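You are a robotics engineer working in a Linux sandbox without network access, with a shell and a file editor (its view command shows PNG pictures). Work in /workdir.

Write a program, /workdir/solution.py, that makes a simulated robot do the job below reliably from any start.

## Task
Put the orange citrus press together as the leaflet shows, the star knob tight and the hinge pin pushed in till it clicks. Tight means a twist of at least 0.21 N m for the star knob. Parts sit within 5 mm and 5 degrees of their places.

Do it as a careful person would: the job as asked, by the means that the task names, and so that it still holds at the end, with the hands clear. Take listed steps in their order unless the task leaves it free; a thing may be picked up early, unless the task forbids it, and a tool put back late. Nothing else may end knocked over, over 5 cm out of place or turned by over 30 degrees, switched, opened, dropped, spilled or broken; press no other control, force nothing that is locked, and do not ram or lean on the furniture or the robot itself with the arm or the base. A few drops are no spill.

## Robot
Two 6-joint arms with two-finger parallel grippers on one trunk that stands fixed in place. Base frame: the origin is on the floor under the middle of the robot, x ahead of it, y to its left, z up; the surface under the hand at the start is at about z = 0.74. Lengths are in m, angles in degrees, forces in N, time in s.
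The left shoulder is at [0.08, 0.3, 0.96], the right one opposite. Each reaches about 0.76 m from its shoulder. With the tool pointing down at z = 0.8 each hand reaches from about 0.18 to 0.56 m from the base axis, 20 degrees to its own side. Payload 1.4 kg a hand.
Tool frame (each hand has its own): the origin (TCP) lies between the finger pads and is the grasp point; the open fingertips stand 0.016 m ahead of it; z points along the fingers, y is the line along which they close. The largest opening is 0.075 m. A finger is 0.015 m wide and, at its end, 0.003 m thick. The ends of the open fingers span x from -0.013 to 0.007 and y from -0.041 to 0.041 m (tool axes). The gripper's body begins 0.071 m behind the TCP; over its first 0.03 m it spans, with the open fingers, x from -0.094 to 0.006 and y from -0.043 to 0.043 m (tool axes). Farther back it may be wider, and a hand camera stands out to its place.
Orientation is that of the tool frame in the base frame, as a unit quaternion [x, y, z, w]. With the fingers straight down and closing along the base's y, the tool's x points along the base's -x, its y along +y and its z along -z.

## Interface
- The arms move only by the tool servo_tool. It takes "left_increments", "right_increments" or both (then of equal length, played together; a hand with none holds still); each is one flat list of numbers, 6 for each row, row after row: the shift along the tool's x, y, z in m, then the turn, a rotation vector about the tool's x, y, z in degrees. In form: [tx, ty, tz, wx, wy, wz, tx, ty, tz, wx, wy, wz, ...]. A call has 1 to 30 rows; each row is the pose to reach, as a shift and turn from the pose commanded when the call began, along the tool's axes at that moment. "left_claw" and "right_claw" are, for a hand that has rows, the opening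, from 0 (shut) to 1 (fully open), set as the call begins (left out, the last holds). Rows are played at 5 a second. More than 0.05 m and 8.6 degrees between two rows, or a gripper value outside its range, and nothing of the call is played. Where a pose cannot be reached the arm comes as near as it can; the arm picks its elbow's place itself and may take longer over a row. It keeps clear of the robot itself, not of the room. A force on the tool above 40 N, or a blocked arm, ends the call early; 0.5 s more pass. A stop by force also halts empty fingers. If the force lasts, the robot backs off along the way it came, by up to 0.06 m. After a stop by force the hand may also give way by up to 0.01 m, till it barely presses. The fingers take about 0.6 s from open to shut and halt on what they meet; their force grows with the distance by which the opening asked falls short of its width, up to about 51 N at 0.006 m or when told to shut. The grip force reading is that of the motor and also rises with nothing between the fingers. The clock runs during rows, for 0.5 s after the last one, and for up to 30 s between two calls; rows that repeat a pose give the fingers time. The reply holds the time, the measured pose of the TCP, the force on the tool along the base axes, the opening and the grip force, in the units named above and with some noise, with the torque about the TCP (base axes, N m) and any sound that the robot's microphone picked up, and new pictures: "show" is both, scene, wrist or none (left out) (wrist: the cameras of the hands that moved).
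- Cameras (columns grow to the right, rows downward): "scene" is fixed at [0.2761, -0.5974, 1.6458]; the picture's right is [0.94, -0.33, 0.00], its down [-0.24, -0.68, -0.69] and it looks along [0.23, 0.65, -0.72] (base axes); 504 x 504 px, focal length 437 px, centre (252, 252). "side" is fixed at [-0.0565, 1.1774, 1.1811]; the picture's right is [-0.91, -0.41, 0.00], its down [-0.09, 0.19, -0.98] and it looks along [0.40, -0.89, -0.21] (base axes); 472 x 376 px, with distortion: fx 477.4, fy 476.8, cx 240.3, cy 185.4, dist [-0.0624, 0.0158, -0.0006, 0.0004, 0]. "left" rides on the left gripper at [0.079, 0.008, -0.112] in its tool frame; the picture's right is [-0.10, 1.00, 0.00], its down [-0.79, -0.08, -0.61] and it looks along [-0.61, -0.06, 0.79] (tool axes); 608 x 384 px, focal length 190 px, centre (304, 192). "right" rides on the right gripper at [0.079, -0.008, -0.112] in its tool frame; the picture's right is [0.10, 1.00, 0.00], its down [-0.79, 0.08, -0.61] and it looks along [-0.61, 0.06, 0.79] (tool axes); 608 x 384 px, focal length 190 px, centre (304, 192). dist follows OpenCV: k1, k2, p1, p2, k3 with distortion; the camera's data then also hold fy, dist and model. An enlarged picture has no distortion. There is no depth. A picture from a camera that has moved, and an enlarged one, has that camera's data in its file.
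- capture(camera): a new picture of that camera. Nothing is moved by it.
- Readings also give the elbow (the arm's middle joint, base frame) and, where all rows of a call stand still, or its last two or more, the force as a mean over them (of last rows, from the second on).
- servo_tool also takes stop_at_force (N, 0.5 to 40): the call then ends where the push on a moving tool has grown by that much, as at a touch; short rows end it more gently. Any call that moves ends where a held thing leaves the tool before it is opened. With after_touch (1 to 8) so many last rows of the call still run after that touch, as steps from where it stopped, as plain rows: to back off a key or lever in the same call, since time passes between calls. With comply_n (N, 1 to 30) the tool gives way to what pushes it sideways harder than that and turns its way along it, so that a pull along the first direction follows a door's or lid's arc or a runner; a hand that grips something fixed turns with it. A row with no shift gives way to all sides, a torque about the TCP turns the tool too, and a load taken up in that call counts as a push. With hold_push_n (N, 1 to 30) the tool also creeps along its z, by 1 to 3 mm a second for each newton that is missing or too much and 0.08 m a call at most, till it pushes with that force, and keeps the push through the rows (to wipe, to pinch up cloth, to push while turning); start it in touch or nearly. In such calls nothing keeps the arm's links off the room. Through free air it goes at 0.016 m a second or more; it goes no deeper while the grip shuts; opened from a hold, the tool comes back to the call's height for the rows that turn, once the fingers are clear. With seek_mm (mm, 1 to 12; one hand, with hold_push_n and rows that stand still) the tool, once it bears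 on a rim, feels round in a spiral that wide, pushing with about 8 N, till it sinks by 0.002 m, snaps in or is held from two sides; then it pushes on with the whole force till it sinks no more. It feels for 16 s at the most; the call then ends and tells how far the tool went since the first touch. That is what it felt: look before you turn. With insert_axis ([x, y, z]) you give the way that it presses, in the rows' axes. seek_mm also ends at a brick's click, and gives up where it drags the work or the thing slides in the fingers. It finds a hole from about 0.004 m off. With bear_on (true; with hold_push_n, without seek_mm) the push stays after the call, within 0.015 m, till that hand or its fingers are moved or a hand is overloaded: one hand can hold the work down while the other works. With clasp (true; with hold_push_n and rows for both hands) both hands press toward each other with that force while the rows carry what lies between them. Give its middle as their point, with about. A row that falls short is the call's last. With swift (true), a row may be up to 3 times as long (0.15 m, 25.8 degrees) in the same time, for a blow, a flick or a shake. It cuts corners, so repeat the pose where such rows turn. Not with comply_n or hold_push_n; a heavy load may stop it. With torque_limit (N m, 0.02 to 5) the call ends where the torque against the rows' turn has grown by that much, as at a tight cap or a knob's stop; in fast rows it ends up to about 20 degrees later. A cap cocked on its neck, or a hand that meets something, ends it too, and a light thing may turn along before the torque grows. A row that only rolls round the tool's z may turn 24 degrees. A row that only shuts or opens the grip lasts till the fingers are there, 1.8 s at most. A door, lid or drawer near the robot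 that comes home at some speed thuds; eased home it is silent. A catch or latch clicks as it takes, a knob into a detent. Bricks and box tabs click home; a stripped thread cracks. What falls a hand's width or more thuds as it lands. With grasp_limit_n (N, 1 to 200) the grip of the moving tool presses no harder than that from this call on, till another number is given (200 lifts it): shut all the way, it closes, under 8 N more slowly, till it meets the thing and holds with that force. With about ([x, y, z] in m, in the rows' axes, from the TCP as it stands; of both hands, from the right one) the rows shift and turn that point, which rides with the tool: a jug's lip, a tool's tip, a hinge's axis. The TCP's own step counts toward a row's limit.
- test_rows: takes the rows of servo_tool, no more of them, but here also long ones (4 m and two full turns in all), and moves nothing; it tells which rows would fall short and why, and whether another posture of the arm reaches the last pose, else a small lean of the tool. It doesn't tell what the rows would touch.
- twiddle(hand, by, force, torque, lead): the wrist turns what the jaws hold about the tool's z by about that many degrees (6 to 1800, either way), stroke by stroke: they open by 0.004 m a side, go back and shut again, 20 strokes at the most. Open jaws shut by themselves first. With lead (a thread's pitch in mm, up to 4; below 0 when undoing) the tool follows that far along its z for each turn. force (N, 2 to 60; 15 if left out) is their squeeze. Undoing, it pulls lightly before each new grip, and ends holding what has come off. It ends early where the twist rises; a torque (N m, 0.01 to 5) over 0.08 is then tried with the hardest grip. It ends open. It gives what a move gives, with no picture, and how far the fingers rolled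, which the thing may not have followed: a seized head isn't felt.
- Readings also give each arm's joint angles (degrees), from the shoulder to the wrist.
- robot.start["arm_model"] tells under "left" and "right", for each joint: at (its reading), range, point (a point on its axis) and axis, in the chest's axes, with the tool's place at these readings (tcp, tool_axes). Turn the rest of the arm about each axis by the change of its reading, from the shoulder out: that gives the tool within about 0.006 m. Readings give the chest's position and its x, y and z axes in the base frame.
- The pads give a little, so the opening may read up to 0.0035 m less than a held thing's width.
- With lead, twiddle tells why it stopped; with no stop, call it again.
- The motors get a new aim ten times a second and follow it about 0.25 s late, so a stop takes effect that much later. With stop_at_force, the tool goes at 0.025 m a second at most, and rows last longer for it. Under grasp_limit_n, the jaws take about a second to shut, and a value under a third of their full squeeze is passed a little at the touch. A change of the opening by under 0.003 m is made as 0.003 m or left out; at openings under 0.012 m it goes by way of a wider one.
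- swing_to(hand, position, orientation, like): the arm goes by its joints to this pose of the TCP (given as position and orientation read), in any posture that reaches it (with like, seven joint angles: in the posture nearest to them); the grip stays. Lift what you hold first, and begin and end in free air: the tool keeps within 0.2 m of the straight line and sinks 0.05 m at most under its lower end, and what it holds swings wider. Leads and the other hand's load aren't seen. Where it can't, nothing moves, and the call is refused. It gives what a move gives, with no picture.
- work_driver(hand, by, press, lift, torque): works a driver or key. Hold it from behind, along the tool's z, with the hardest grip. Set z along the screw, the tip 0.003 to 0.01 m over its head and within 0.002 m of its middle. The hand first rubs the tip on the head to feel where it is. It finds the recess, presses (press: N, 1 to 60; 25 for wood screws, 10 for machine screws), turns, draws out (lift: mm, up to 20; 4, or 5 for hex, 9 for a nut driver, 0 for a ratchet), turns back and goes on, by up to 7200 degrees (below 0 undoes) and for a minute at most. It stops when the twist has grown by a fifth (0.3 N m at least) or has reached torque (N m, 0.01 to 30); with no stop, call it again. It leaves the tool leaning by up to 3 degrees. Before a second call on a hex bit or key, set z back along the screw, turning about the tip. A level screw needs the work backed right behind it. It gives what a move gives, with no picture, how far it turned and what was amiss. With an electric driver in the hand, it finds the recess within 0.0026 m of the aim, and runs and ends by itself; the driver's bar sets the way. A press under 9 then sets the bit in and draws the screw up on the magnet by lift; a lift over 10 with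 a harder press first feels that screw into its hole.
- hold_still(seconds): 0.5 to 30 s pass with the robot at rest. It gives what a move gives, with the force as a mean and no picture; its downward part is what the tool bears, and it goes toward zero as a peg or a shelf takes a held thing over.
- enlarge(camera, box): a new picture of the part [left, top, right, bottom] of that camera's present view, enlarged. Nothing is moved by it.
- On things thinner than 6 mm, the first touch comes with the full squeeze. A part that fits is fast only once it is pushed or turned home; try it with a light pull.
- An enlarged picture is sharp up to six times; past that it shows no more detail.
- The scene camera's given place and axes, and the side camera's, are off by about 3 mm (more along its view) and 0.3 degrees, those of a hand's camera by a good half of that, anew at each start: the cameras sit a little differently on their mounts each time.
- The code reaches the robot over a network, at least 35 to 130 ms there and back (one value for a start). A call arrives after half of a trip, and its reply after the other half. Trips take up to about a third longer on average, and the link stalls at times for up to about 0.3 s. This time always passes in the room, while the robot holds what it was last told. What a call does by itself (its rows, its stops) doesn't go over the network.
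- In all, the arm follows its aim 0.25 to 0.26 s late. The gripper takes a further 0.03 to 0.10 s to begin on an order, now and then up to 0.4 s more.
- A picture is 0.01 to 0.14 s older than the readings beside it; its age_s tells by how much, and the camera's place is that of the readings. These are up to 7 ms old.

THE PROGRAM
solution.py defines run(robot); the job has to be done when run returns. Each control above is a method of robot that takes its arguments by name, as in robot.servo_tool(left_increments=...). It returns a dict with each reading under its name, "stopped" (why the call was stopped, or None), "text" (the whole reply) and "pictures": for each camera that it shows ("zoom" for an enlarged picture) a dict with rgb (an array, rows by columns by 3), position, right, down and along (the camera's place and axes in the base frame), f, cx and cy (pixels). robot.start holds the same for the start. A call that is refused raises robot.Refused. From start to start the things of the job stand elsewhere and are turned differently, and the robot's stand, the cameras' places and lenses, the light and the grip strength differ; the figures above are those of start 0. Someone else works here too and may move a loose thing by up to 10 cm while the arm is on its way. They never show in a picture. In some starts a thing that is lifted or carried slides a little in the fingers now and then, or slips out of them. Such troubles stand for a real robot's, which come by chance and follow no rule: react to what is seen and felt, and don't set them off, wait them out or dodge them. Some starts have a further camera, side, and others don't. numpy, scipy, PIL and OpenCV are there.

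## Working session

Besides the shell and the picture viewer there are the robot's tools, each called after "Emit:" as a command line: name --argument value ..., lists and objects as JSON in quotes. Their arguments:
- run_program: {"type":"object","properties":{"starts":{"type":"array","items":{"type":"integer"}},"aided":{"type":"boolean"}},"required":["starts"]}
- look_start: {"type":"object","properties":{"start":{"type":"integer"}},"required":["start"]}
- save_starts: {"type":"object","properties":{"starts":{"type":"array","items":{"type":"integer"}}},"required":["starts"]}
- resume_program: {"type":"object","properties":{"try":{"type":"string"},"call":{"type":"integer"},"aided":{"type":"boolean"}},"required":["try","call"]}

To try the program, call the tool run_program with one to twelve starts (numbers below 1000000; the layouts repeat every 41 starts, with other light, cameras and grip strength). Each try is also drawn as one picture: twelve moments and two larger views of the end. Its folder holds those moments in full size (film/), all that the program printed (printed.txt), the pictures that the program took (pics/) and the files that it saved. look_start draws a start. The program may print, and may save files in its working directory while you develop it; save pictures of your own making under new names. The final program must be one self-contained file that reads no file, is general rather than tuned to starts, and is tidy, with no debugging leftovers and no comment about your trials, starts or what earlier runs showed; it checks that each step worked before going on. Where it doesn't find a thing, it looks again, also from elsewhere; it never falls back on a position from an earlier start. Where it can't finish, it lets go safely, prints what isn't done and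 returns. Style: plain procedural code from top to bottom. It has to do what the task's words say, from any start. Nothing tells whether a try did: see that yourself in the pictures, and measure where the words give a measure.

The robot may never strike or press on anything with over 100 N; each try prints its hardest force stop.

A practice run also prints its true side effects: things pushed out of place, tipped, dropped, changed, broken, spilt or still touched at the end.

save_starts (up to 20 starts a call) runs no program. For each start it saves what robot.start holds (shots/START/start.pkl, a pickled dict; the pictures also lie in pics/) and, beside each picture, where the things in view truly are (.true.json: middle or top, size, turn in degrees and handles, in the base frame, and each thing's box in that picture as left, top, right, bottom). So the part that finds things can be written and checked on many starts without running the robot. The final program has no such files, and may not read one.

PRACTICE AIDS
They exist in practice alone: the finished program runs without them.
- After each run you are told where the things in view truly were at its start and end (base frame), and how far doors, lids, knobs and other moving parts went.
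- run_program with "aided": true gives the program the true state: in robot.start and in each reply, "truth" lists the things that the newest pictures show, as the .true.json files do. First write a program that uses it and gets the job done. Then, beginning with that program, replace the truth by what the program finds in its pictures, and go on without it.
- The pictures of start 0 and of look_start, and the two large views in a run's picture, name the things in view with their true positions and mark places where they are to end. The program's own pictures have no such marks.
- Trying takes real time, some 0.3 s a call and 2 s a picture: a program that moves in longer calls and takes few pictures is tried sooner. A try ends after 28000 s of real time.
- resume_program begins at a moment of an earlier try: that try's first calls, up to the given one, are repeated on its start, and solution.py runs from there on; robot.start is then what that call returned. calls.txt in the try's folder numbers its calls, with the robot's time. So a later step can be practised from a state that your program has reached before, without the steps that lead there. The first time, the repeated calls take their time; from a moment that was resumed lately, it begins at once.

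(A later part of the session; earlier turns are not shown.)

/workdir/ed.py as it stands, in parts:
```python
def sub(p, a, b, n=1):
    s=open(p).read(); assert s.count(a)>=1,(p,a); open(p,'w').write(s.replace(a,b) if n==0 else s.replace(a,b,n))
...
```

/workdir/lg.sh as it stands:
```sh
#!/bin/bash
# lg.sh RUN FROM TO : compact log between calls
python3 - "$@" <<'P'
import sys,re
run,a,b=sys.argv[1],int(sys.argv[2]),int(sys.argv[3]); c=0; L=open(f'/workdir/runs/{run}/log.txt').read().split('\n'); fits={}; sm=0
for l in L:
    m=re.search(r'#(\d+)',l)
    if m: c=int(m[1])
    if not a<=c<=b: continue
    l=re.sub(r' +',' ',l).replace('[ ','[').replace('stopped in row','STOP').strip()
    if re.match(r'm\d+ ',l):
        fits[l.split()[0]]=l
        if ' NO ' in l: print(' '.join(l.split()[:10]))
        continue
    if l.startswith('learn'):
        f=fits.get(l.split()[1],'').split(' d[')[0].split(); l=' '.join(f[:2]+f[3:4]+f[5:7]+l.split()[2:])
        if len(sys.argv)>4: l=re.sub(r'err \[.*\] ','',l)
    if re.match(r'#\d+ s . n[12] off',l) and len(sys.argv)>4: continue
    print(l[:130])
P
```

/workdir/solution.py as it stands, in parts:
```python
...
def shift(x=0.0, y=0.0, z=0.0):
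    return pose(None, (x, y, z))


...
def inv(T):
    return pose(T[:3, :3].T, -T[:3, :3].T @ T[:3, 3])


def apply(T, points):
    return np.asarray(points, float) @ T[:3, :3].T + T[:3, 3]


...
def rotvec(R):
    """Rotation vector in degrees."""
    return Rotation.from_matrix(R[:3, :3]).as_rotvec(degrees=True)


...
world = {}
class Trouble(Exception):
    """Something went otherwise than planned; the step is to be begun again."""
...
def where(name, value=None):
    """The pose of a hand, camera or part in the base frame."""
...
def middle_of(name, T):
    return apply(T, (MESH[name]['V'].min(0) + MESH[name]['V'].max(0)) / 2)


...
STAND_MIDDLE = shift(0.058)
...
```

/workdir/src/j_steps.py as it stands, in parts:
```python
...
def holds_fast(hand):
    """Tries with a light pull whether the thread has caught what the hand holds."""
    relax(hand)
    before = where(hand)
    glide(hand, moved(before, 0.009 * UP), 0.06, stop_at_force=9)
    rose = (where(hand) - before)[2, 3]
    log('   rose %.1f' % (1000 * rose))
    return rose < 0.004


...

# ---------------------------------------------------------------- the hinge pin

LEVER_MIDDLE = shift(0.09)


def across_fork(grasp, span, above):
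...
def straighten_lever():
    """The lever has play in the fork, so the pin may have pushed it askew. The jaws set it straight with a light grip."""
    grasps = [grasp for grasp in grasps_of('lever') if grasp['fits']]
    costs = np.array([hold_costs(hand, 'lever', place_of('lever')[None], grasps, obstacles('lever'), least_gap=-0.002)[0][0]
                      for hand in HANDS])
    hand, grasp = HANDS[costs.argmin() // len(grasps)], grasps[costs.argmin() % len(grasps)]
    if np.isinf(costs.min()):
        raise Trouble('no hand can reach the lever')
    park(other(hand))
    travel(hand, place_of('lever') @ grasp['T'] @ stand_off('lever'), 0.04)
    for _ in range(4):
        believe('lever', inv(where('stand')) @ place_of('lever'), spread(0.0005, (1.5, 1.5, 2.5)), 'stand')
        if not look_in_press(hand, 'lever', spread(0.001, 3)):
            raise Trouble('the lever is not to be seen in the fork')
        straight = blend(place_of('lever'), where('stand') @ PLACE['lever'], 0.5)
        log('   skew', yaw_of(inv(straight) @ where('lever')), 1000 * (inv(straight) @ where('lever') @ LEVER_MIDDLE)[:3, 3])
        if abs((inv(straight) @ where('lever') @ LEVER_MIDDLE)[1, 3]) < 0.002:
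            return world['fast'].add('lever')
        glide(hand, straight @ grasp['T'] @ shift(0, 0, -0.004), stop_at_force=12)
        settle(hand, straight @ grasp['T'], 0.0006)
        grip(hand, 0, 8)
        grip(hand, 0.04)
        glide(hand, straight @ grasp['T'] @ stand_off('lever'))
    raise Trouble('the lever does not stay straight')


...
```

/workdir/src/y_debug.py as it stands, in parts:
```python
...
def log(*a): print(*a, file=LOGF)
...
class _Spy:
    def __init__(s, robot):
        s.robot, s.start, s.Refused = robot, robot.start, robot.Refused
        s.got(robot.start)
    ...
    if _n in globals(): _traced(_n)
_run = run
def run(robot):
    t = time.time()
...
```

```bash
cd /workdir; cat src/e_world.py src/f_look.py; cat src/y_debug.py | head -57
```

```text
# ---------------------------------------------------------------- what is believed, and how firmly
# One Kalman filter holds the arms' joint errors, what else sets each hand off its reading, the cameras' mounts
# and the parts. Each pose is kept in the frame of what carries it: the room (None), a hand or the stand.

HANDS = ('left', 'right')
UNKNOWNS = [hand + what for hand in HANDS for what in (' joints', '', ' camera')] + ['scene camera', 'board', *PARTS]
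SLOT = {name: slice(6 * k, 6 * k + 6) for k, name in enumerate(UNKNOWNS)}
world = {}


class Trouble(Exception):
    """Something went otherwise than planned; the step is to be begun again."""


def spread(metres, degrees):
    return np.diag(np.concatenate([np.broadcast_to(metres, 3), np.radians(np.broadcast_to(degrees, 3))]) ** 2)


def in_axes_of(T, covariance):
    R = np.kron(np.eye(2), T[:3, :3])
    return R.T @ covariance @ R


FLEX = spread(0.0014, 0.3)


def believe(name, value, covariance, on=None):
    P = world['P']
    P[SLOT[name]], P[:, SLOT[name]] = 0, 0
    P[SLOT[name], SLOT[name]] = covariance
    world['value'][name], world['on'][name] = value, on


def doubt(name, covariance):
    world['P'][SLOT[name], SLOT[name]] += covariance


def forget(name):
    world['value'].pop(name, None)
    world['on'].pop(name, None)


def known(name):
    return name in world['value'] and (world['on'][name] != 'stand' or known('stand'))


def in_press(name):
    return name == 'stand' or world['on'].get(name) == 'stand'


def loose_parts():
    return [name for name in PARTS[1:] if known(name) and world['on'][name] is None]


def where(name, value=None):
    """The pose of a hand, camera or part in the base frame."""
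    value = value or world['value']
    if name is None:
        return np.eye(4)
    if name in HANDS:
        return arm_pose(name, world['joints'][name] + np.degrees(value[name + ' joints'])) @ value[name]
    return where(world['on'][name], value) @ value[name]


def bearers(name):
    if name is None:
        return []
    return [name, name + ' joints'] if name in HANDS else [name] + bearers(world['on'][name])


def changed(name, value, x):
    return value + x if name.endswith('joints') else nudge(value, x)


def relation(frame, name):
    """The pose of a thing in a frame, and how it changes with each unknown."""
    T = inv(where(frame)) @ where(name)
    H = np.zeros((6, len(world['P'])))
    for key in set(bearers(frame)) ^ set(bearers(name)):
        for k, x in enumerate(1e-4 * np.eye(6)):
            value = {**world['value'], key: changed(key, world['value'][key], x)}
            H[:, SLOT[key].start + k] = offset_of(T, inv(where(frame, value)) @ where(name, value)) / 1e-4
    return T, H


def absorb(H, S, offset, information):
    """Takes in that a relation, expected with covariance S, turned out to lie at this offset."""
    gain = np.linalg.solve(S, H @ world['P']).T
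    x = gain @ offset
    P = world['P'] - gain @ (S - np.linalg.inv(np.linalg.inv(S) + information)) @ gain.T
    world['P'] = (P + P.T) / 2
    for name, value in world['value'].items():
        world['value'][name] = changed(name, value, x[SLOT[name]])


def insist(name, point, height, within):
    """Takes in that a point of a part is at this height."""
    T, H = relation(None, name)
    S = H @ world['P'] @ H.T
    g = np.concatenate([T[2, :3], np.cross(point, T[2, :3])])
    absorb(H, S, S @ g * (height - apply(T, point)[2]) / (g @ S @ g + within ** 2), np.outer(g, g) / within ** 2)


def relabel(name, turned):
    """Describes a part by another of the poses that look the same."""
    R = np.kron(np.eye(2), turned[:3, :3])
    world['value'][name] = world['value'][name] @ turned
    world['P'][SLOT[name]] = R.T @ world['P'][SLOT[name]]
    world['P'][:, SLOT[name]] = world['P'][:, SLOT[name]] @ R


def note_reading(hand, reading):
    """Takes in where a hand reads. The farther its arm went, the less is known of its flex."""
    q = arm_joints(hand, reading)[0]
    went = np.linalg.norm(q - world['joints'].get(hand, q))
    world['reading'][hand], world['joints'][hand] = reading, q
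    if went > 0.3:
        kept = np.exp(-went / 150)
        world['value'][hand] = blend(np.eye(4), world['value'][hand], kept)
        world['P'][SLOT[hand]] *= kept
        world['P'][:, SLOT[hand]] *= kept
        doubt(hand, (1 - kept ** 2) * FLEX)


def note(reply):
    world['reply'] = reply
    for hand in HANDS:
        note_reading(hand, pose(Rotation.from_quat(reply[hand + '_orientation']).as_matrix(), reply[hand + '_position']))
    return reply


def reading_for(hand, T):
    """The reading at which the hand truly is at T."""
    q = arm_joints(hand, T @ inv(world['value'][hand]))[0]
    return arm_pose(hand, q - np.degrees(world['value'][hand + ' joints']))


def opening(hand):
    return world['reply'][hand + '_gripper_width']


def place_of(name):
    """Where a part belongs now, in the base frame."""
    return where(MATE[name]) @ inv(PLACE[MATE[name]]) @ PLACE[name]


def way_out(name):
    return -where('head')[:3, 1] if name == 'pin' else where('stand')[:3, 2]


def held_by(hand):
    return next((name for name in PARTS if world['on'].get(name) == hand), None)


def begin(robot):
    world.clear()
    world.update(robot=robot, P=np.zeros((6 * len(UNKNOWNS),) * 2), value={}, on={}, reading={}, joints={}, lens={},
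                 aim={}, heard=0, fast=set(), drags=0, troubles=0, troubled=False, tried=[], far=AREA[1, 0])
    note(robot.start)
    world['aim'].update(world['reading'])
    for camera in ('scene',) + HANDS:
        view = as_view(robot.start['pictures'][camera])
        world['lens'][camera] = {key: view[key] for key in ('f', 'centre', 'size')}
        if camera == 'scene':
            believe('scene camera', view['camera'], spread((0.002, 0.002, 0.005), 0.25))
        else:
            believe(camera + ' joints', np.zeros(6), np.eye(6) * np.radians(1.3) ** 2)
            believe(camera, np.eye(4), FLEX)
            world['lens'][camera]['mount'] = mount = inv(world['reading'][camera]) @ view['camera']
            believe(camera + ' camera', mount, spread(0.0011, 0.13), camera)


# ---------------------------------------------------------------- looking at things

def photograph(camera, points, margin=0.01):
    """An enlarged picture that takes in these points of the base frame, or None if they are out of view."""
    lens = world['lens'][camera]
    P = apply(inv(where(camera + ' camera')), points)
    P = P[P[:, 2] > 0.03]
    if not len(P):
        return None
    uv, pad = project(lens, P), margin * lens['f'] / P[:, 2:]
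    low, high = np.maximum((uv - pad).min(0), 0), np.minimum((uv + pad).max(0), lens['size'])
    if (high - low < 4).any():
        return None
    half = lens['size'] * np.clip(((high - low) / lens['size']).max(), 1 / 6, 1) / 2
    middle = np.clip((low + high) / 2, half, lens['size'] - half)
    box = [int(round(v)) for v in (*(middle - half), *(middle + half))]
    return enlarged(camera, box)


def enlarged(camera, box):
    view = as_view(world['robot'].enlarge(camera=camera, box=box)['pictures']['zoom'])
    view['frame'] = camera + ' camera'
    if camera in HANDS:
        note_reading(camera, view['camera'] @ inv(world['lens'][camera]['mount']))
    return view


def whole_view(camera):
    return enlarged(camera, [0, 0, *map(int, world['lens'][camera]['size'])])


def arm_links(hand, q):
    """Points along the arm's links, from the shoulder to the gripper's motor, for one or many postures."""
    az, a2, a3, pitch = np.radians([q[..., 0], q[..., 1], q[..., 1] + q[..., 2] - ELBOW_BEND, q[..., 1:4].sum(-1)])
    flat = np.stack([np.cos(az), np.sin(az), 0 * az], -1)
    points = [SHOULDER[hand] + SHOULDER_OUT * flat]
    for length, a, n in ((UPPER_ARM, a2, 4), (FOREARM, a3, 6), (WRIST_LINK, pitch, 2)):
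        for _ in range(n):
            points.append(points[-1] + length / n * (np.sin(a)[..., None] * flat + np.cos(a)[..., None] * UP))
    return np.stack(points, -2)


def arm_bodies(hand):
    """An arm as meshes with their poses, for what it hides."""
    links = arm_links(hand, world['joints'][hand])[[0, 4, 10, 12]]
    solids = []
    for a, b in zip(links, links[1:]):
        along = Rotation.align_vectors([b - a], [UP])[0].as_matrix()
        length = 1000 * np.linalg.norm(b - a)
        solids.append(lathe([(48, -30), (48, length + 30)], HIDING, place=pose(along, a), n=6))
    return [(gripper_mesh(opening(hand)), where(hand)), (mesh(*solids), np.eye(4))]


def in_front(view, name):
    """The bodies that may hide a part or lie behind it, with their poses in the camera's frame."""
    to_camera = inv(where(view['frame']))
    bodies = [(MESH[other], where(other)) for other in PARTS if other != name and known(other)] + [(SLAB, np.eye(4))]
    for hand in HANDS:
        bodies += arm_bodies(hand)[:1 if view['frame'].startswith(hand) else 2]
    own = project(view, apply(to_camera @ where(name), MESH[name]['V']))
    low, high = np.maximum(own.min(0) - 20, 0), np.minimum(own.max(0) + 20, view['size'])
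    near = []
    for m, T in bodies:
        uv = project(view, apply(to_camera @ T, m['V']))
        if (uv.max(0) > low).all() and (uv.min(0) < high).all():
            near.append((m, to_camera @ T))
    return near


def colour_match(view, m, T, others):
    """The share of a mesh's visible surface that has its colour in the picture."""
    shape = template(view, m, T, others, patches=60)
    if shape is None:
        return 0.0
    patch = shape['first'] >= 24
    u, v = np.clip(project(view, apply(T, shape['points'][patch])), 0, view['size'] - 1).astype(int).T
    if 'colours' not in view:
        view['colours'] = np.array(colour_maps(view['layers']))
    return view['colours'][shape['first'][patch] - 24, v, u].mean()


def best_fit(view, name, slack=0.0):
    """The best of several fits of a part that may have shifted by the covariance slack.

    Its score is the share of its edges that the picture bears out; its evidence also counts how much of it is
    seen and how far it is from where it was expected."""
    m, others = MESH[name], in_front(view, name)
    T0, H = relation(view['frame'], name)
    S = H @ world['P'] @ H.T + in_axes_of(T0, spread((0.00015, 0.00015, 0.003 * abs(T0[2, 3])), 0.15)) + slack
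    size = np.sqrt(np.diag(S)[:3].max() + np.diag(S)[3:].max() * np.ptp(m['V']) ** 2 / 16)
    starts = [(T0, np.clip(2.5 * size, 0.002, 0.008))]
    if size > 0.0012:
        starts += [(T, min(2 * size, 0.004)) for T in likely_starts(view, m, T0, S, others, 3 if size < 0.004 else 6)]
    fits = []
    for start, reach in starts:
        T, information, score, length = fit_edges(view, m, T0, S, others, reach, start, 250)
        d = offset_of(T0, T)
        fits.append(dict(T=T, H=H, S=S, offset=d, information=information, score=score, length=length,
                         surprise=0.5 * d @ np.linalg.solve(S, d), slack=slack))
    weight = min(np.median([f['length'] for f in fits]), 0.6) / 0.004
    for f in fits:
        f['evidence'] = min(weight, f['length'] / 0.003) * (f['score'] - 0.15) - f['surprise']
    best = max(fits, key=lambda f: f['evidence'])
    best['colour'] = colour_match(view, m, best['T'], others)
    return best


def convincing(fit):
    return fit['score'] > 0.3 and fit['evidence'] > 4 and fit['colour'] > max(0.3, 0.55 - 0.008 * fit['evidence'])


def learn(name, fit):
    doubt(name, fit['slack'])
    absorb(fit['H'], fit['S'], fit['offset'], fit['information'])


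def measure(view, name, unless=None):
    """Fits a part to a picture and learns from it. With unless, the part may have shifted by that covariance."""
    if view is None or not known(name):
        return False
    fit = best_fit(view, name)
    if unless is not None:
        loose = best_fit(view, name, unless)
        if convincing(loose) and (not convincing(fit) or loose['evidence'] > fit['evidence'] + 4):
            fit = loose
    if convincing(fit):
        learn(name, fit)
    return convincing(fit)


def in_sight(view, name):
    """Whether a picture should show so much of a part that it means something if the part is not found there."""
    samples = view and outline(view, MESH[name], inv(where(view['frame'])) @ where(name), in_front(view, name), 100)
    return bool(samples) and samples['length'] @ samples['weight'] > 0.065


def corners(name):
    return apply(where(name), MESH[name]['shell'])


# ================================================================ debug only
import time, pickle, traceback, copy, os
np.set_printoptions(precision=1, suppress=True, linewidth=220)
LOGF = open('log.txt', 'w', buffering=1)
DBG = dict(n=0, calls=0, truth={}, last=None)
TN = dict(ring='ring arm', head='fork head', lever='press lever', pin='hinge pin', knob='star knob', cone='reamer cone', funnel='juice funnel', stand='citrus press stand', board='parts board')
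def log(*a): print(*a, file=LOGF)
def _centre(n):
    V = MESH[n]['V']; lo = V.min(0)
    if n in ('stand', 'cone'): lo[2] = 0
    return (V.max(0) + lo) / 2
def _err(n):
    t = DBG['truth'].get(TN.get(n))
    if t is None or not known(n): return ''
    return 'err %s' % (1000 * (apply(where(n), _centre(n)) - t['centre']))
def _state(): return copy.deepcopy({k: v for k, v in world.items() if k not in ('robot', 'reply')} | dict(reply={k: v for k, v in world['reply'].items() if k not in ('pictures', 'truth')}))
class _Spy:
    def __init__(s, robot):
        s.robot, s.start, s.Refused = robot, robot.start, robot.Refused
        s.got(robot.start)
    def got(s, reply):
        tr = reply.get('truth'); DBG['t'] = reply.get('time_s', DBG.get('t', 0))
        if DBG['t'] > 1500: raise SystemError('time')
        if tr: DBG['truth'].update({t['name']: t for t in tr})
        for k in reply:
            if k not in DBG.setdefault('keys', set(reply)) and k not in ('pictures', 'truth') and not any(w in k for w in ('joints allow', 'mean force', 'times; it has', 'enlarged', 'fingers rolled', 'strokes', 'stops so far', 'stopped in row')): log('   EXTRA', k, reply[k])
        return reply
    def __getattr__(s, name):
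        def call(**k):
            DBG['calls'] += 1
            return s.got(getattr(s.robot, name)(**k))
        return call
_begin = begin
def begin(robot): _begin(_Spy(robot))
_servo = servo
def servo(hand, readings, width=None, onward=False, **options):
    r = _servo(hand, readings, width, onward, **options)
    D = world['reading'][hand]; B = readings[-1]
    log('  #%d s %s n%d %s%s%s off %s %.1f F%s w%.1f %s' % (DBG['calls'], hand[0], len(readings), 'on ' * onward, '' if width is None else 'w=%.0f ' % (1000 * width), ' '.join(map(str, options.values())),
        1000 * (D - B)[:3, 3], gap(D, B)[1], np.round(r[hand + '_wrist_force']).astype(int), 1000 * opening(hand), r['stopped'] or ''))
    return r
_enlarged = enlarged
def enlarged(camera, box):
    v = _enlarged(camera, box); v['id'] = DBG['calls']
    cv2.imwrite('v%03d.jpg' % v['id'], v['rgb'][..., ::-1], [1, 97])
    return v
_best_fit = best_fit
def best_fit(view, name, slack=0.0):
    t = time.process_time(); DBG['n'] += 1
    with open('fits.pkl', 'ab') as f: pickle.dump((DBG['n'], {k: view[k] for k in ('f', 'centre', 'size', 'camera', 'frame', 'id')}, name, slack, _state()), f)
    fit = _best_fit(view, name, slack); fit['n'] = DBG['n']; fit['T_'] = fit['T']
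    log('  m%d #%d %s %s%s %s sc%.2f ev%.0f su%.0f co%.2f len%.0f d%s%s %.1fs' % (DBG['n'], view['id'], view['frame'][0], name, '~' * int(np.ndim(slack) > 0), 'ok' if convincing(fit) else 'NO', fit['score'], fit['evidence'], fit['surprise'], fit['colour'], 1000 * fit['length'], 1000 * fit['offset'][:3], np.degrees(fit['offset'][3:]), time.process_time() - t))
    return fit
_learn = learn
def learn(name, fit):
```

```bash
cd /workdir; ./lg.sh 031_start106 100 156 q | cut -c1-120 | tail -62; echo; ./lg.sh 031_start118 116 128 q | cut -c1-120| head -40
```

```text
#121 s r n6 14 off [-1.5 -0.9 3.2] 0.3 F[-1 0 4] w8.2
m124 #122 r ring NO sc0.10 ev-7 su0 co0.63 len508
m125 #122 ring~ sc0.35 ev24 off 70.3 1.0 3.9
m126 #122 stand sc0.66 ev53 err [-0.4 8.6 0.1]
#123 s r n2 on off [-0.1 -0.3 1.3] 0.4 F[-2 -6 -2] w8.2
#124 s r n4 off [0.6 -0.6 -0.4] 1.1 F[0 5 3] w8.2
#125 s r n6 14 off [-0.3 -2. 4. ] 0.6 F[-6 -8 3] w8.5
m127 #126 r ring NO sc0.04 ev-12 su0 co0.69 len439
m128 #126 r ring~ NO sc0.13 ev-3 su2 co0.76 len420
m129 #126 r ring NO sc0.04 ev-12 su0 co0.69 len439
m130 #126 ring~ sc0.47 ev31 off 74.7 1.5 8.7
m131 #126 stand sc0.70 ev58 err [-0.4 8.2 0.1]
#127 s r n2 on off [-0.3 -0.6 1.2] 0.3 F[0 3 4] w8.5
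#128 s r n6 off [-0.4 0.1 -1.6] 0.4 F[-3 -6 0] w8.2
#130 s r n6 14 off [0.2 -3. 4. ] 0.8 F[-2 4 8] w8.5
m132 #131 r ring NO sc0.12 ev-5 su3 co0.63 len336
m133 #131 r ring~ NO sc0.28 ev3 su5 co0.76 len321
m134 #131 r ring NO sc0.12 ev-5 su3 co0.63 len336
m135 #131 ring~ sc0.71 ev35 off 75.1 1.2 6.5
m136 #131 stand sc0.53 ev32 err [-0.5 8.2 0.1]
#132 s r n2 on off [0.3 -0.3 1.9] 0.2 F[-2 -1 2] w8.5
#133 s r n6 off [0.1 0.7 -1.3] 0.5 F[-1 3 2] w8.2
#135 s r n6 14 off [0.4 -1.2 5.8] 1.0 F[-1 3 6] w8.5
m137 #136 r ring NO sc0.07 ev-5 su0 co0.45 len244
m138 #136 r ring~ NO sc0.29 ev6 su1 co0.72 len201
m139 #136 r ring NO sc0.07 ev-5 su0 co0.45 len244
m140 #136 ring~ sc0.71 ev29 off 73.5 1.2 4.9
m141 #136 stand sc0.77 ev57 err [-0.4 8.1 0.1]
#137 s r n2 on off [0. 0.3 3.7] 0.7 F[-4 -7 0] w8.2
#138 s r n4 off [-0.9 0.8 -1.5] 0.9 F[-3 -9 0] w8.2
#140 s r n6 14 off [0.4 -0.7 11.7] 1.6 F[-3 4 5] w8.2 STOP 6 (right hand): the force on the tool changed by as much as w
m143 #141 ring~ sc0.76 ev31 off 73.4 0.9 1.1
m144 #141 stand sc0.78 ev54 err [-0.4 8. 0.1]
#142 s r n6 14 off [-0.5 -0.1 12.1] 0.7 F[-3 -3 1] w8.2 STOP 6 (right hand): the force on the tool changed by as much as
m145 #143 ring sc0.77 ev31 off 72.8 0.4 0.3
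m147 #143 stand sc0.78 ev50 err [-0.5 7.8 0.1]
#144 s r n6 14 off [-0.7 -0. 12.3] 0.4 F[-3 -10 -1] w8.2 STOP 5 (right hand): the force on the tool changed by as much a
m148 #145 ring sc0.76 ev29 off 72.4 0.4 0.5
m150 #145 stand sc0.77 ev47 err [-0.5 7.7 0.1]
leave(right ring) #145
#146 s r n1 on off [-0.3 -0.4 -0.9] 0.5 F[-4 -10 -1] w8.2
#147 s r n3 on w=20 200 off [-0.9 -0.5 -0.4] 0.6 F[-1 1 1] w20.1
#148 s r n6 off [2.1 1.4 -0.1] 1.0 F[0 0 0] w20.1
m151 #149 stand sc0.78 ev14 err [-0.8 7.6 0.1]
m152 #149 r ring NO sc0.08 ev-5 su1 co0.00 len259
m153 #149 r ring~ NO sc0.12 ev-3 su1 co0.00 len240
m154 #150 stand sc0.78 ev17 err [-0.8 7.6 0.1]
m155 #150 r ring NO sc0.07 ev-6 su1 co0.00 len257
m156 #150 r ring~ NO sc0.08 ev-5 su0 co0.00 len279
m157 #151 stand sc0.78 ev17 err [-0.8 7.5 0.1]
m158 #151 r ring NO sc0.08 ev-5 su1 co0.00 len257
m159 #151 r ring~ NO sc0.12 ev-3 su1 co0.00 len237
TROUBLE the ring arm is not where it was
recover() #151
#152 s r n3 on w=20 200 off [2. 1.4 -0.3] 1.0 F[0 -2 0] w20.1
#153 s r n6 off [-0.7 0.7 -0.2] 0.2 F[0 -6 -2] w20.1
look_below(right) #153
m160 #154 ring~ sc0.66 ev28 off 1.7 7.8 2.6
next_step() #154
take(right funnel lean35 w5) #154
#155 s r n17 w=25 off [-2.6 -2.6 0.9] 0.4 F[4 0 -2] w25.2
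m162 #156 funnel~ sc0.36 ev30 err [4.8 2. -2.8]

m121 #116 funnel sc0.54 ev25 err [-0.9 4.8 2. ]
put_down(right funnel . .) #116
#117 s r n18 off [2.4 2. 3.3] 0.7 F[0 0 2] w2.0
m123 #118 r funnel NO sc0.14 ev-6 su5 co1.00 len292
m124 #118 r funnel~ NO sc0.44 ev-5 su28 co1.00 len313
m125 #118 r funnel NO sc0.14 ev-6 su5 co1.00 len292
m126 #118 funnel~ sc0.47 ev19 err [-5.3 -5.1 22.9]
#119 s r n7 off [12.1 7.1 23. ] 9.3 F[0 -1 1] w0.0 STOP 1 (right hand): the held thing left the tool; the commanded pose
#120 s r n7 off [0.1 0.5 0.9] 0.5 F[0 0 2] w0.0
#121 s r n5 12 off [-0.6 -0.7 -2.2] 0.1 F[-1 -2 2] w0.0
#122 s r n1 on off [0. -0.4 -0.8] 0.2 F[0 0 2] w0.0
#123 s r n3 on w=12 200 off [0. -1.7 -1.9] 0.3 F[0 0 -1] w12.1
#124 s r n6 off [1.4 1.1 -0.3] 0.4 F[1 2 -3] w12.1
m127 #125 r funnel NO sc0.09 ev-8 su1 co1.00 len413
m128 #125 r funnel~ NO sc0.15 ev-6 su5 co1.00 len489
TROUBLE the funnel is not where it was
recover() #125
#126 s r n3 on w=20 200 off [0.8 0.8 0.2] 0.4 F[0 0 0] w19.9
#127 s r n6 off [-0.6 0.1 -1.5] 0.2 F[0 -1 -2] w19.9
look_below(right) #127
m129 #128 r funnel~ NO sc0.00 ev-0 su0 co0.00 len0
```

```bash
cd /workdir; cat src/b_mesh.py src/c_fit.py src/c_match.py; cat mk.sh
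```

```text
# ---------------------------------------------------------------- meshes

AIR, ORANGE, BLACK, STEEL, GREY, HIDING = range(6)


def circle(r, z, n=32, x=0.0):
    a = np.arange(n) * 2 * np.pi / n
    return np.stack([x + r * np.cos(a), r * np.sin(a), np.full(n, float(z))], 1)


def oblong(x0, x1, half, z, corner=0.0, n=1):
    """Outline of a rectangle whose corners are rounded in n steps."""
    out = []
    for k, (x, y) in enumerate([(x1, half), (x0, half), (x0, -half), (x1, -half)]):
        mid = np.array([x, y]) - corner * np.array([(1, 1), (-1, 1), (-1, -1), (1, -1)][k])
        for a in (k + (np.arange(n + 1) / n if corner else np.zeros(1))) * np.pi / 2:
            out.append([mid[0] + corner * np.cos(a), mid[1] + corner * np.sin(a), z])
    return np.array(out, float)


def square(half, z, corner=0.0, n=1):
    return oblong(-half, half, half, z, corner, n)


def lobed(r, depth, lobes, z, n):
    ring = circle(1.0, z, n)
    ring[:, :2] *= (r - depth * (1 - np.cos(lobes * np.arange(n) * 2 * np.pi / n)) / 2)[:, None]
    return ring


def loft(rings, material, hollow=False, place=None, sharp=40.0):
    """A solid through outlines (mm): capped at both ends, or closed in itself when hollow."""
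    n, m = len(rings[0]), len(rings)
    V = np.concatenate(list(rings) + [rings[0].mean(0)[None], rings[-1].mean(0)[None]]) / 1000
    i = np.arange(n)
    j = (i + 1) % n
    F = []
    for k in range(m if hollow else m - 1):
        a, b = k * n, (k + 1) % m * n
        F += [np.stack([a + i, a + j, b + j], 1), np.stack([a + i, b + j, b + i], 1)]
    if not hollow:
        a = (m - 1) * n
        F += [np.stack([j, i, np.full(n, m * n)], 1), np.stack([a + i, a + j, np.full(n, m * n + 1)], 1)]
    F = np.concatenate(F)
    if place is not None:
        V = apply(place, V)
    if np.linalg.det(V[F]).sum() < 0:
        F = F[:, ::-1]
    return V, F, material, sharp


def lathe(profile, material, hollow=False, place=None, n=32, x=0.0, sharp=40.0):
    return loft([circle(r, z, n, x) for r, z in profile], material, hollow, place, sharp)


def slab(outline_xz, y0, y1, material):
    """A side outline drawn out along y."""
    o = np.array(outline_xz, float)
    return loft([np.stack([o[:, 0], np.full(len(o), y), o[:, 1]], 1) for y in (y0, y1)], material)


def mesh(*solids):
    """Joins solids and lists their edges with the two faces at each."""
    first = np.cumsum([0] + [len(s[0]) for s in solids])
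    V = np.concatenate([s[0] for s in solids])
    F = np.concatenate([s[1] + k for s, k in zip(solids, first)])
    material, limit = (np.concatenate([np.full(len(s[1]), s[k]) for s in solids]) for k in (2, 3))
    N = unit(np.cross(V[F[:, 1]] - V[F[:, 0]], V[F[:, 2]] - V[F[:, 0]]))
    E = np.sort(np.concatenate([F[:, [0, 1]], F[:, [1, 2]], F[:, [2, 0]]]), 1)
    order = np.lexsort(E.T)
    E, faces = E[order][::2], (order % len(F)).reshape(-1, 2)
    bend = np.degrees(np.arccos(np.clip((N[faces[:, 0]] * N[faces[:, 1]]).sum(1), -1, 1)))
    keep = bend > 0.5
    return dict(V=V, F=F, N=N, material=material, E=E[keep], faces=faces[keep],
                sharp=(bend > limit[faces[:, 0]])[keep])


def cloud(m, spacing, corners=True):
    """Points all over the surface of a mesh."""
    a, b, c = m['V'][m['F']].transpose(1, 0, 2)
    area = np.linalg.norm(np.cross(b - a, c - a), axis=1) / 2
    dice = np.random.default_rng(0)
    k = dice.choice(len(area), int(6 * area.sum() / spacing ** 2), p=area / area.sum())
    w = dice.dirichlet([1, 1, 1], len(k))
    points = np.vstack([m['V'][:None if corners else 0], w[:, :1] * a[k] + w[:, 1:2] * b[k] + w[:, 2:] * c[k]])
    return points[np.unique(np.round(points / spacing), axis=0, return_index=True)[1]]


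# ---------------------------------------------------------------- pictures and edges

def layers_of(rgb, blur=0.8):
    """Redness, brightness and warmth, on log scales."""
    r, g, b = cv2.split(cv2.GaussianBlur(rgb.astype(np.float32), (0, 0), blur))
    return cv2.merge([np.log((r + 14) / (g + 14)), np.log((r + g + b) / 3 + 22), np.log((r + 20) / (b + 20))])


def as_view(picture):
    """A picture with its camera."""
    rgb = picture['rgb']
    f, cx, cy = picture['f'], picture['cx'] - 0.5, picture['cy'] - 0.5
    if picture.get('dist') is not None:
        K = np.array([[f, 0, cx], [0, picture.get('fy', f), cy], [0, 0, 1]])
        rgb = cv2.undistort(rgb, K, np.array(picture['dist'], float), None,
                            np.array([[f, 0, cx], [0, f, cy], [0, 0, 1]]))
    axes = Rotation.from_matrix(np.array([picture['right'], picture['down'], picture['along']]).T).as_matrix()
    return dict(rgb=rgb, layers=layers_of(rgb), f=f, centre=np.array([cx, cy]), size=np.array(rgb.shape[1::-1]),
                camera=pose(axes, picture['position']))


def project(view, P):
    """Pixels of points given in the camera's frame."""
    return view['centre'] + view['f'] * P[..., :2] / np.maximum(P[..., 2:], 1e-3)


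def facing(bodies):
    """The triangles of (mesh, pose in the camera's frame) pairs that face the camera, set up for rays."""
    sides, planes, materials, owners = [], [], [], []
    for k, (m, T) in enumerate(bodies):
        V, N = apply(T, m['V']), m['N'] @ T[:3, :3].T
        d = (N * V[m['F'][:, 0]]).sum(1)
        front = d < -1e-7
        a, b, c = V[m['F'][front]].transpose(1, 0, 2)
        sides.append(unit(np.stack([np.cross(b, a), np.cross(c, b), np.cross(a, c)])))
        planes.append(N[front] / d[front, None])
        materials.append(m['material'][front])
        owners.append(np.full(front.sum(), k))
    return (np.concatenate(sides, 1).astype(np.float32), np.concatenate(planes).astype(np.float32),
            np.concatenate(materials), np.concatenate(owners))


def cast(triangles, rays):
    """Depth, material, normal and owner of what each ray (x, y, 1) meets first."""
    sides, planes, materials, owners = triangles
    rays = rays.astype(np.float32)
    inside = np.minimum(np.minimum(rays @ sides[0].T, rays @ sides[1].T), rays @ sides[2].T) > -1e-7
    nearness = (rays @ planes.T) * inside
    hit = nearness.argmax(1)
    best = nearness[np.arange(len(rays)), hit]
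    met = best > 1e-3
    return (1 / np.maximum(best, 1e-3), np.where(met, materials[hit], AIR), unit(planes[hit]),
            np.where(met, owners[hit], -1))


def outline(view, m, T, others=(), count=400, clip=True):
    """Points on the visible edges of a mesh at pose T in the camera's frame, with what lies to either side."""
    V, N = apply(T, m['V']), m['N'] @ T[:3, :3].T
    front = ((N * V[m['F'][:, 0]]).sum(1) < 0)[m['faces']]
    E = m['E'][(front[:, 0] != front[:, 1]) | (m['sharp'] & front.any(1))]
    E = E[(V[E, 2] > 0.02).all(1)]
    ends = project(view, V[E])
    length = np.linalg.norm(ends[:, 1] - ends[:, 0], axis=1)
    if clip:
        length = length * ((ends.max(1) > 0) & (ends.min(1) < view['size'])).all(1)
    total = np.concatenate([[0], np.cumsum(length)])
    if total[-1] < 20:
        return None
    spacing = max(total[-1] / (2 * count), 1.5)
    along = np.arange(spacing / 2, total[-1], spacing)
    k = np.searchsorted(total, along) - 1
    t = ((along - total[k]) / length[k])[:, None]
    P = V[E[k, 0]] * (1 - t) + V[E[k, 1]] * t
    tangent = unit(ends[k, 1] - ends[k, 0])
    normal = np.stack([-tangent[:, 1], tangent[:, 0]], 1)
    triangles = facing([(m, T)] + list(others))
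    rays = P / P[:, 2:]
    keep = cast(triangles, rays)[0] > P[:, 2] - 0.0008
    if clip:
        uv = project(view, P)
        keep &= ((uv > 4) & (uv < view['size'] - 5)).all(1)
    if keep.sum() < 8:
        return None
    k, P, normal, rays = k[keep], P[keep], normal[keep], rays[keep]
    step = np.pad(normal, ((0, 0), (0, 1))) * np.maximum(0.8 / view['f'], 0.0003 / P[:, 2:])
    (d0, m0, n0, o0), (d1, m1, n1, o1) = cast(triangles, rays - step), cast(triangles, rays + step)
    keep = (m0 != m1) | ((n0 * n1).sum(1) < 0.85) | (np.abs(d0 - d1) > 0.006)
    keep &= ((o0 == 0) | (o1 == 0)) & (m0 != HIDING) & (m1 != HIDING) & ((m0 != AIR) | (m1 != AIR))
    dark0, dark1 = m0 == BLACK, m1 == BLACK
    keep &= ~(dark0 & dark1)
    red = (m1 == ORANGE).astype(int) - (m0 == ORANGE) + ((m0 == GREY) & (m1 == AIR)) - ((m1 == GREY) & (m0 == AIR))
    bright = np.where(red == 0, dark0.astype(int) - dark1, 0)
    if keep.sum() < 8:
        return None
    found = dict(points=apply(inv(T), P), normal=normal, red=red, bright=bright,
                 weight=np.where((m0 == m1) & (m0 == ORANGE), 0.5, 1.0), edge=E[k],
                 length=spacing * P[:, 2] / view['f'])
    found = {key: value[keep] for key, value in found.items()}
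    # Edges that fall together in the picture count as one.
    marks = np.hstack([project(view, P[keep]), spacing * np.abs(normal[keep])])
    found['weight'] /= cKDTree(marks).query_ball_point(marks, 0.7 * spacing, return_length=True)
    return found


def edge_strength(slope, red, bright):
    """How well slopes (last axis: redness, brightness, warmth) suit each kind of edge; 1 is a fair edge."""
    plain = np.hypot(slope[..., 1], 0.8 * slope[..., 2]) / 0.035
    return np.maximum(np.where(red != 0, red * slope[..., 0] / 0.04,
                               np.where(bright != 0, bright * slope[..., 1] / 0.07, plain)), 0)


def edge_candidates(view, samples, T, reach, keep=4):
    """The strongest picture edges along each sample's normal: offsets in pixels, and their worth."""
    uv, normal = project(view, apply(T, samples['points'])), samples['normal']
    stride = max(1.0, reach / 24)
    steps = np.arange(-np.ceil(reach / stride) - 2, np.ceil(reach / stride) + 3) * stride
    tangent = normal[:, ::-1] * [1, -1]
    layers = view['layers'] if stride < 1.3 else cv2.GaussianBlur(view['layers'], (0, 0), 0.5 * stride)
    profile = 0
    for side in (-1.5, 0, 1.5):
        grid = ((uv + side * stride * tangent)[:, None] + steps[:, None] * normal[:, None]).astype(np.float32)
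        profile = profile + cv2.remap(layers, grid, None, cv2.INTER_LINEAR, borderMode=cv2.BORDER_REPLICATE) / 3
    g = edge_strength((profile[:, 2:] - profile[:, :-2]) / 2, samples['red'][:, None], samples['bright'][:, None])
    a, b, c = g[:, :-2], g[:, 1:-1], g[:, 2:]
    peaks = np.where((b > a) & (b >= c) & (b > 0.3), b, 0)
    offset = steps[2:-2] + stride * np.clip(0.5 * (a - c) / np.minimum(a - 2 * b + c, -1e-6), -0.5, 0.5)
    best = np.argsort(-peaks, 1)[:, :keep]
    peaks, offset = np.take_along_axis(peaks, best, 1), np.take_along_axis(offset, best, 1)
    worth = peaks ** 2 / (peaks ** 2 + 0.6) * (peaks / np.maximum(peaks[:, :1], 1e-6)) ** (2 / keep)
    return (uv * normal).sum(1)[:, None] + offset, worth


def nudge(T, x):
    """T moved by x: a shift (m) and a turn (radians), both in its own frame."""
    return T @ pose(cv2.Rodrigues(np.array(x[3:], float))[0], x[:3])


def offset_of(T0, T):
    D = inv(T0) @ T
    return np.concatenate([D[:3, 3], np.radians(rotvec(D))])


def edge_jacobian(view, samples, T):
    """Each sample's place along its normal (pixels), and how that changes with a nudge of T."""
    P, n = apply(T, samples['points']), samples['normal']
    g = np.concatenate([n, -(n * P[:, :2]).sum(1, keepdims=True) / P[:, 2:]], 1) * view['f'] / P[:, 2:]
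    g = g @ T[:3, :3]
    return (project(view, P) * n).sum(1), np.concatenate([g, np.cross(samples['points'], g)], 1)


def weigh_edges(miss, worth, sigma):
    """Blends each sample's candidates by their distance: its likely miss and its weight."""
    w = worth * np.exp(-0.5 * (miss / sigma) ** 2)
    total = w.sum(1)
    return (w * miss).sum(1) / np.maximum(total, 1e-9), total / (total + 0.25)


def fit_edges(view, m, T0, covariance, others=(), reach=0.008, start=None, count=400):
    """Fits a mesh to a picture, from a guess T0 in the camera's frame with its covariance.

    Gives the pose, the information that the picture holds about it, the share of the edges that were met
    beyond what chance would meet, and their length."""
    T = T0 if start is None else start
    prior = np.linalg.inv(covariance)
    per_metre = view['f'] / max(apply(T, m['V'].mean(0))[2], 0.05)
    finest = max(0.9, 0.00025 * per_metre)
    span = max(reach * per_metre, 4 * finest)
    while True:
        samples = outline(view, m, T, others, count)
        if samples is None:
            return T0, np.zeros((6, 6)), 0.0, 0.0
        found, worth = edge_candidates(view, samples, T, span)
        independent = min(1.0, 40 / len(found))
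        for sigma in np.geomspace(span / 2, max(span / 6, finest), 6):
            place, J = edge_jacobian(view, samples, T)
            miss, w = weigh_edges(found - place[:, None], worth, sigma)
            w = w * samples['weight'] * independent / max(0.5 * sigma, 0.8 * finest) ** 2
            information = (J.T * w) @ J
            T = nudge(T, np.linalg.solve(information + prior, (J.T * w) @ miss - prior @ offset_of(T0, T)))
        if span <= 4 * finest:
            break
        span = max(span / 2.2, 4 * finest)
    found, worth = edge_candidates(view, samples, T, 14 * finest, keep=8)
    miss = (found - edge_jacobian(view, samples, T)[0][:, None]) / finest
    met = [np.average((worth * np.exp(-0.5 * ((miss - beside) / 1.5) ** 2)).max(1), weights=samples['weight'])
           for beside in (0, -12, -9, -6, 6, 9, 12)]
    return T, information, met[0] - np.mean(met[1:]), samples['length'] @ samples['weight']


# ---------------------------------------------------------------- templates

def cue_maps(rgb):
    """For each pixel, 0 to 255: three kinds of edge in eight directions, then one map for each material's colour.

    An edge counts for less where the picture is full of its kind."""
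    layers = layers_of(rgb, 0.6)
    gx, gy = (cv2.Sobel(layers, -1, *d, scale=1 / 8) for d in ((1, 0), (0, 1)))
    slopes = [gx * np.float32(np.cos(a)) + gy * np.float32(np.sin(a)) for a in np.arange(8) * np.pi / 4]
    maps = []
    for red, bright in ((1, 0), (0, 1), (0, 0)):
        g = [edge_strength(slope, red, bright) for slope in slopes]
        for k in range(8):
            pure = np.maximum(g[k] - 0.8 * np.maximum(g[k - 2], g[k - 6]), 0) ** 2
            edge = cv2.dilate(pure / (pure + 0.7), np.ones((3, 3)))
            maps.append(np.clip(edge - cv2.blur(edge, (41, 41)) + 0.25, 0, 1))
    return (255 * np.array(maps + colour_maps(layers))).astype(np.uint8)


def colour_maps(layers):
    redness, brightness, warmth = cv2.split(layers)
    dark = np.clip((np.percentile(brightness, 70) - brightness - 0.35) / 0.3, 0, 1)
    orange = np.clip((redness - 0.42) / 0.18, 0, 1)
    grey = np.clip((0.27 - redness) / 0.12, 0, 1) * np.clip((0.65 - warmth) / 0.25, 0, 1)
    return [0 * dark, orange, dark * (1 - orange), 0.5 * (1 - orange + grey), grey * (1 - dark)]


def evenly(weights, count):
    """Indices drawn at even steps of these weights."""
    return np.searchsorted(np.cumsum(weights), (np.arange(count) + 0.5) / count * weights.sum())


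def template(view, m, T, others=(), clip=True, edges=70, patches=26):
    """Points of a mesh, seen at T, at which a picture should show an edge or a colour. None if too little is seen."""
    samples = outline(view, m, T, others, 2 * edges, clip)
    if samples is None:
        return None
    P = apply(T, m['skin'])
    depth, material, normal, owner = cast(facing([(m, T)] + list(others)), P / P[:, 2:])
    seen = (owner == 0) & (depth > P[:, 2] - 0.001) & (np.abs((normal * unit(P)).sum(1)) > 0.3)
    if clip:
        seen &= ((project(view, P) > 0) & (project(view, P) < view['size'])).all(1)
    if not seen.any():
        return None
    e, c = evenly(samples['weight'], edges), evenly(seen / (np.bincount(material[seen], minlength=6)[material] + 3), patches)
    red, bright = samples['red'][e], samples['bright'][e]
    tangent = unit(np.diff(m['V'][samples['edge'][e]], axis=1)[:, 0]) * np.where(red + bright < 0, -1, 1)[:, None]
    return dict(points=np.vstack([samples['points'][e], m['skin'][c]]), tangent=np.pad(tangent, ((0, patches), (0, 0))),
                first=np.concatenate([np.select([red != 0, bright != 0], [0, 8], 16), 24 + material[c]]))


def match(view, maps, templates, poses, reach, stride):
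    """Scores (0 to 1) of templates at poses in the camera's frame, each shifted by up to reach pixels either way."""
    points, tangent, first = (np.array([t[key] for t in templates]) for key in ('points', 'tangent', 'first'))
    uv = project(view, carried(poses, points))
    along = project(view, carried(poses, points + 0.001 * tangent)) - uv
    direction = np.round(np.arctan2(along[..., 0], -along[..., 1]) * 4 / np.pi).astype(int) % 8
    channel = np.where(first < 24, first + direction, first)
    n = int(np.ceil(reach / stride)) * stride
    windows = np.lib.stride_tricks.sliding_window_view(maps, (2 * n + 1,) * 2, (1, 2))[..., ::stride, ::stride]
    corner = np.clip(np.round(uv).astype(int) - n, 0, np.array(windows.shape[2:0:-1]) - 1)
    total = windows[channel, corner[..., 1], corner[..., 0]].sum(1, dtype=np.uint16)
    return total / (255.0 * first.shape[1]), np.arange(-n, n + 1, stride)


def resampled(view, scale, border):
    """The cue maps of a view at another scale, in a blank border, and the lens that goes with them."""
    rgb = cv2.resize(view['rgb'], None, fx=scale, fy=scale, interpolation=cv2.INTER_AREA if scale < 1 else cv2.INTER_CUBIC)
    maps = np.pad(cue_maps(rgb), ((0, 0), (border, border), (border, border)), constant_values=70)
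    return dict(f=view['f'] * scale, centre=(view['centre'] + 0.5) * scale - 0.5 + border), maps


def likely_starts(view, m, T0, S, others, count):
    """The poses around T0, within the covariance S, at which a mesh best suits the picture at a coarse scale."""
    shape = template(view, m, T0, others)
    if shape is None:
        return []
    middle = shape['points'].mean(0)
    depth = max(apply(T0, middle)[2], 0.05)
    J = np.hstack([T0[:3, :3], T0[:3, :3] @ np.cross(middle, np.eye(3))])
    ray = apply(T0, middle) / depth
    across = np.array([[1, 0, -ray[0]], [0, 1, -ray[1]]]) @ J
    C = across @ S @ across.T
    pixel = np.clip(np.ptp(m['V'], axis=0).max() / 80, 0.0007, 0.0013)
    reach = int(np.clip(3.5 * np.sqrt(np.diag(C).max()) / pixel, 3, 40))
    lens, maps = resampled(view, depth / view['f'] / pixel, 2 * reach + 4)
    gain = S @ across.T @ np.linalg.inv(C)
    draws = np.random.default_rng(1).multivariate_normal(np.zeros(6), S, 60) * np.linspace(0, 1.5, 60)[:, None]
    draws -= draws @ across.T @ gain.T
    scores, steps = match(lens, maps, [shape], np.array([nudge(T0, x) for x in draws]), reach, 1)
    shifts = pixel * np.stack(np.meshgrid(steps, steps), -1)
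    scores -= 0.004 * (shifts @ np.linalg.inv(C) * shifts).sum(-1)
    scores -= 0.002 * (draws @ np.linalg.inv(S) * draws).sum(1)[:, None, None]
    starts = []
    for _ in range(count):
        k, v, u = np.unravel_index(scores.argmax(), scores.shape)
        starts.append(moved(nudge(T0, draws[k]), [*shifts[v, u], 0]))
        scores[k] = 0
        scores[:, max(v - 1, 0):v + 2, max(u - 1, 0):u + 2] -= 0.03
    return starts
#!/bin/bash
# usage: mk.sh [extra files...]  -> solution.py
cd /workdir/src; cat $(ls [a-w]_*.py) "$@" > ../solution.py; python3 -c "import ast;ast.parse(open('/workdir/solution.py').read())"; wc -l ../solution.py
```

```bash
cd /workdir; cp -r src /tmp/src_backup_031b; python3 - <<'E'
from ed import *
import re
p='src/j_steps.py'
s=open(p).read()
s=s.replace("""    rose = (where(hand) - before)[2, 3]
    log('   rose %.1f' % (1000 * rose))
    return rose < 0.004
""","""    return (where(hand) - before)[2, 3] < 0.004
""")
s=re.sub(r"(?m)^ +log\(.*\n","",s)
s=s.replace("""# ---------------------------------------------------------------- the hinge pin

LEVER_MIDDLE = shift(0.09)

""","""# ---------------------------------------------------------------- the hinge pin and the lever
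""")
s=s.replace("""        if abs((inv(straight) @ where('lever') @ LEVER_MIDDLE)[1, 3]) < 0.002:
""","""        if abs(apply(inv(straight) @ where('lever'), middle_of('lever', np.eye(4)))[1]) < 0.002:
""")
open(p,'w').write(s)
sub(p,"apply(inv(straight) @ where('lever'), middle_of('lever', np.eye(4)))[1]","apply(inv(straight), middle_of('lever', where('lever')))[1]")
d='src/y_debug.py'
sub(d,"""'%s' % x""" if False else "F%s w%.1f %s' %","F%s tq%.2f w%.1f %s' %")
sub(d,"np.round(r[hand + '_wrist_force']).astype(int), ","np.round(r[hand + '_wrist_force']).astype(int), r[hand + '_ft_torque'][2], ")
sub(d,"_run = run\n","""def _after(name, say):
    f = globals()[name]
    def g(*a, **k):
        r = f(*a, **k); log(*say(r, *a)); return r
    globals()[name] = g
_after('drag_to', lambda r, spot, *a: ('     drag', 1000 * (inv(spot @ STAND_MIDDLE) @ where('stand') @ STAND_MIDDLE)[:3, 3], rotvec(inv(spot) @ where('stand'))))
_after('holds_fast', lambda r, *a: ('   caught', r))
_after('squeeze', lambda r, hand, grasp, above: ('   squeeze', above, r, world['heard']))
def _trouble_init(s, text): Exception.__init__(s, text); log('TROUBLE', text)
Trouble.__init__ = _trouble_init
_run = run
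""")
E
tail -22 src/y_debug.py | cut -c1-200; ./mk.sh; python3 - <<'E'
import ast,re
s=open('/workdir/solution.py').read()
t=ast.parse(s)
names=[]
for n in t.body:
    if isinstance(n,ast.FunctionDef): names.append(n.name)
    elif isinstance(n,ast.Assign):
        for x in ast.walk(n.targets[0]):
            if isinstance(x,ast.Name): names.append(x.id)
for n in names:
    if len(re.findall(r'\b'+n+r'\b',s))<2: print('unused',n)
for i,l in enumerate(s.split('\n'),1):
    if len(l)>120: print(i,len(l),l.strip()[:150])
E
python3 -m pyflakes solution.py 2>&1 | head
```

```text
        return r
    globals()[name] = g
for _n in 'look_below straighten_lever feel_in sway_in lower push_through tighten start_thread next_step take put_down put_aside move_stand line_up bring slide_in leave find survey screw_down click_pi
    if _n in globals(): _traced(_n)
def _after(name, say):
    f = globals()[name]
    def g(*a, **k):
        r = f(*a, **k); log(*say(r, *a)); return r
    globals()[name] = g
_after('drag_to', lambda r, spot, *a: ('     drag', 1000 * (inv(spot @ STAND_MIDDLE) @ where('stand') @ STAND_MIDDLE)[:3, 3], rotvec(inv(spot) @ where('stand'))))
_after('holds_fast', lambda r, *a: ('   caught', r))
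_after('squeeze', lambda r, hand, grasp, above: ('   squeeze', above, r, world['heard']))
def _trouble_init(s, text): Exception.__init__(s, text); log('TROUBLE', text)
Trouble.__init__ = _trouble_init
_run = run
def run(robot):
    t = time.time()
    try: _run(robot)
    except SystemError as e: log('STOP', e)
    except Exception:
        log(traceback.format_exc()); print(traceback.format_exc()[-200:])
    log('END calls', DBG['calls'], 'sim %.0fs' % DBG['t'], 'fast', sorted(world['fast']), 'real %.0fs cpu %.0fs' % (time.time() - t, time.process_time()), 'fitted', [n for n in PARTS if world['on'].ge
2451 ../solution.py
unused floor_at
454 125 e, c = evenly(samples['weight'], edges), evenly(seen / (np.bincount(material[seen], minlength=6)[material] + 3), patches)
477 123 rgb = cv2.resize(view['rgb'], None, fx=scale, fy=scale, interpolation=cv2.INTER_AREA if scale < 1 else cv2.INTER_CUBIC)
560 126 loft([square(16.3, 28.3, 0.4, 3), square(16.3, 35.6, 0.4, 3), stud_hole(35.6), stud_hole(28.3)], ORANGE, hollow=True),
660 123 SLAB = mesh(loft([oblong(0, 1000 * SLAB_FRONT, 420, 1000 * (SLAB_MIDDLE + side * SLAB_HALF)) for side in (-1, 1)], HIDING))
662 121 GRIPPER_TIPS = np.array([(7, 0, 16), (-13, 0, 16), (-75, 0, -42), (-44, 44, -47), (-44, -44, -47), (99, 0, -102)]) / 1000
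792 121 note_reading(hand, pose(Rotation.from_quat(reply[hand + '_orientation']).as_matrix(), reply[hand + '_position']))
1049 138 found.append((scores[k, v, u] - 0.02 * (rest != (0, 0)), moved(poses[k], -pixel * np.array([steps[v], steps[u], 0]))))
1100 128 if best and best['worth'] > least + 0.15 and np.linalg.norm(middle_of(name, T) - middle_of(name, best['guess'])) > 0.06:
1209 122 T = shift(*np.array(point) / 1000) @ turn(*about) @ turn('y', 180 - lean) @ shift(-x / 1000, 0, -depth / 1000)
1234 125 grasps = (pinch((29, 0, 21.5), 13.6, (0,), (8,), fitting=(0,)) + pinch((30, 0, 21.5), 13.6, (4,), (8,), fitting=(4,))
1249 121 grasps += [dict(g, T=turn('x', 90) @ g['T']) for g in pinch((0, 1.5, 37), 1.5, some, (11,), about, cost=0.5)]
1341 121 T = shift(*at[:2], BOARD_TOP) @ turn('z', dice.uniform(0, 360)) @ rest_pose(name, rests[len(spots) % len(rests)])
1387 121 last = costs(place_of(name)[None], entry=ENTRY[name] * way_out(name))[0][0] if keep_clear is None else first + np.inf
1394 139 more = board_spots(name, [(0, 0)] if upright_only else STEADY[name], effort * max(80, 30000 // count // len(SYMMETRY[name])), seed)
2012 122 Where it gets no farther it feels round in a spiral. What the soft joints lag behind is made up for, within bounds."""
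2102 121 believe(name, inv(where('stand')) @ moved(place_of(name) @ turned, out * way_out(name)), spread(0.001, 1.5), 'stand')
2130 125 return np.array([place_of('knob') @ shift(0, 0, out - lead * (a - first) / 360) @ turn('z', -a) @ grasp for a in angles])
2267 121 for grasp in [g for turned in (0, 180) for g in pinch((30, 0, 21.3), 55, (0, 10, 20, 30), (16,), ('z', turned))]:
2302 122 """The lever has play in the fork, so the pin may have pushed it askew. The jaws set it straight with a light grip."""
2304 124 costs = np.array([hold_costs(hand, 'lever', place_of('lever')[None], grasps, obstacles('lever'), least_gap=-0.002)[0][0]
2391 121 """Does the next thing that is to be done, leaving alone what lies under later parts. Tells whether there was one."""
python3.13: No module named pyflakes
```

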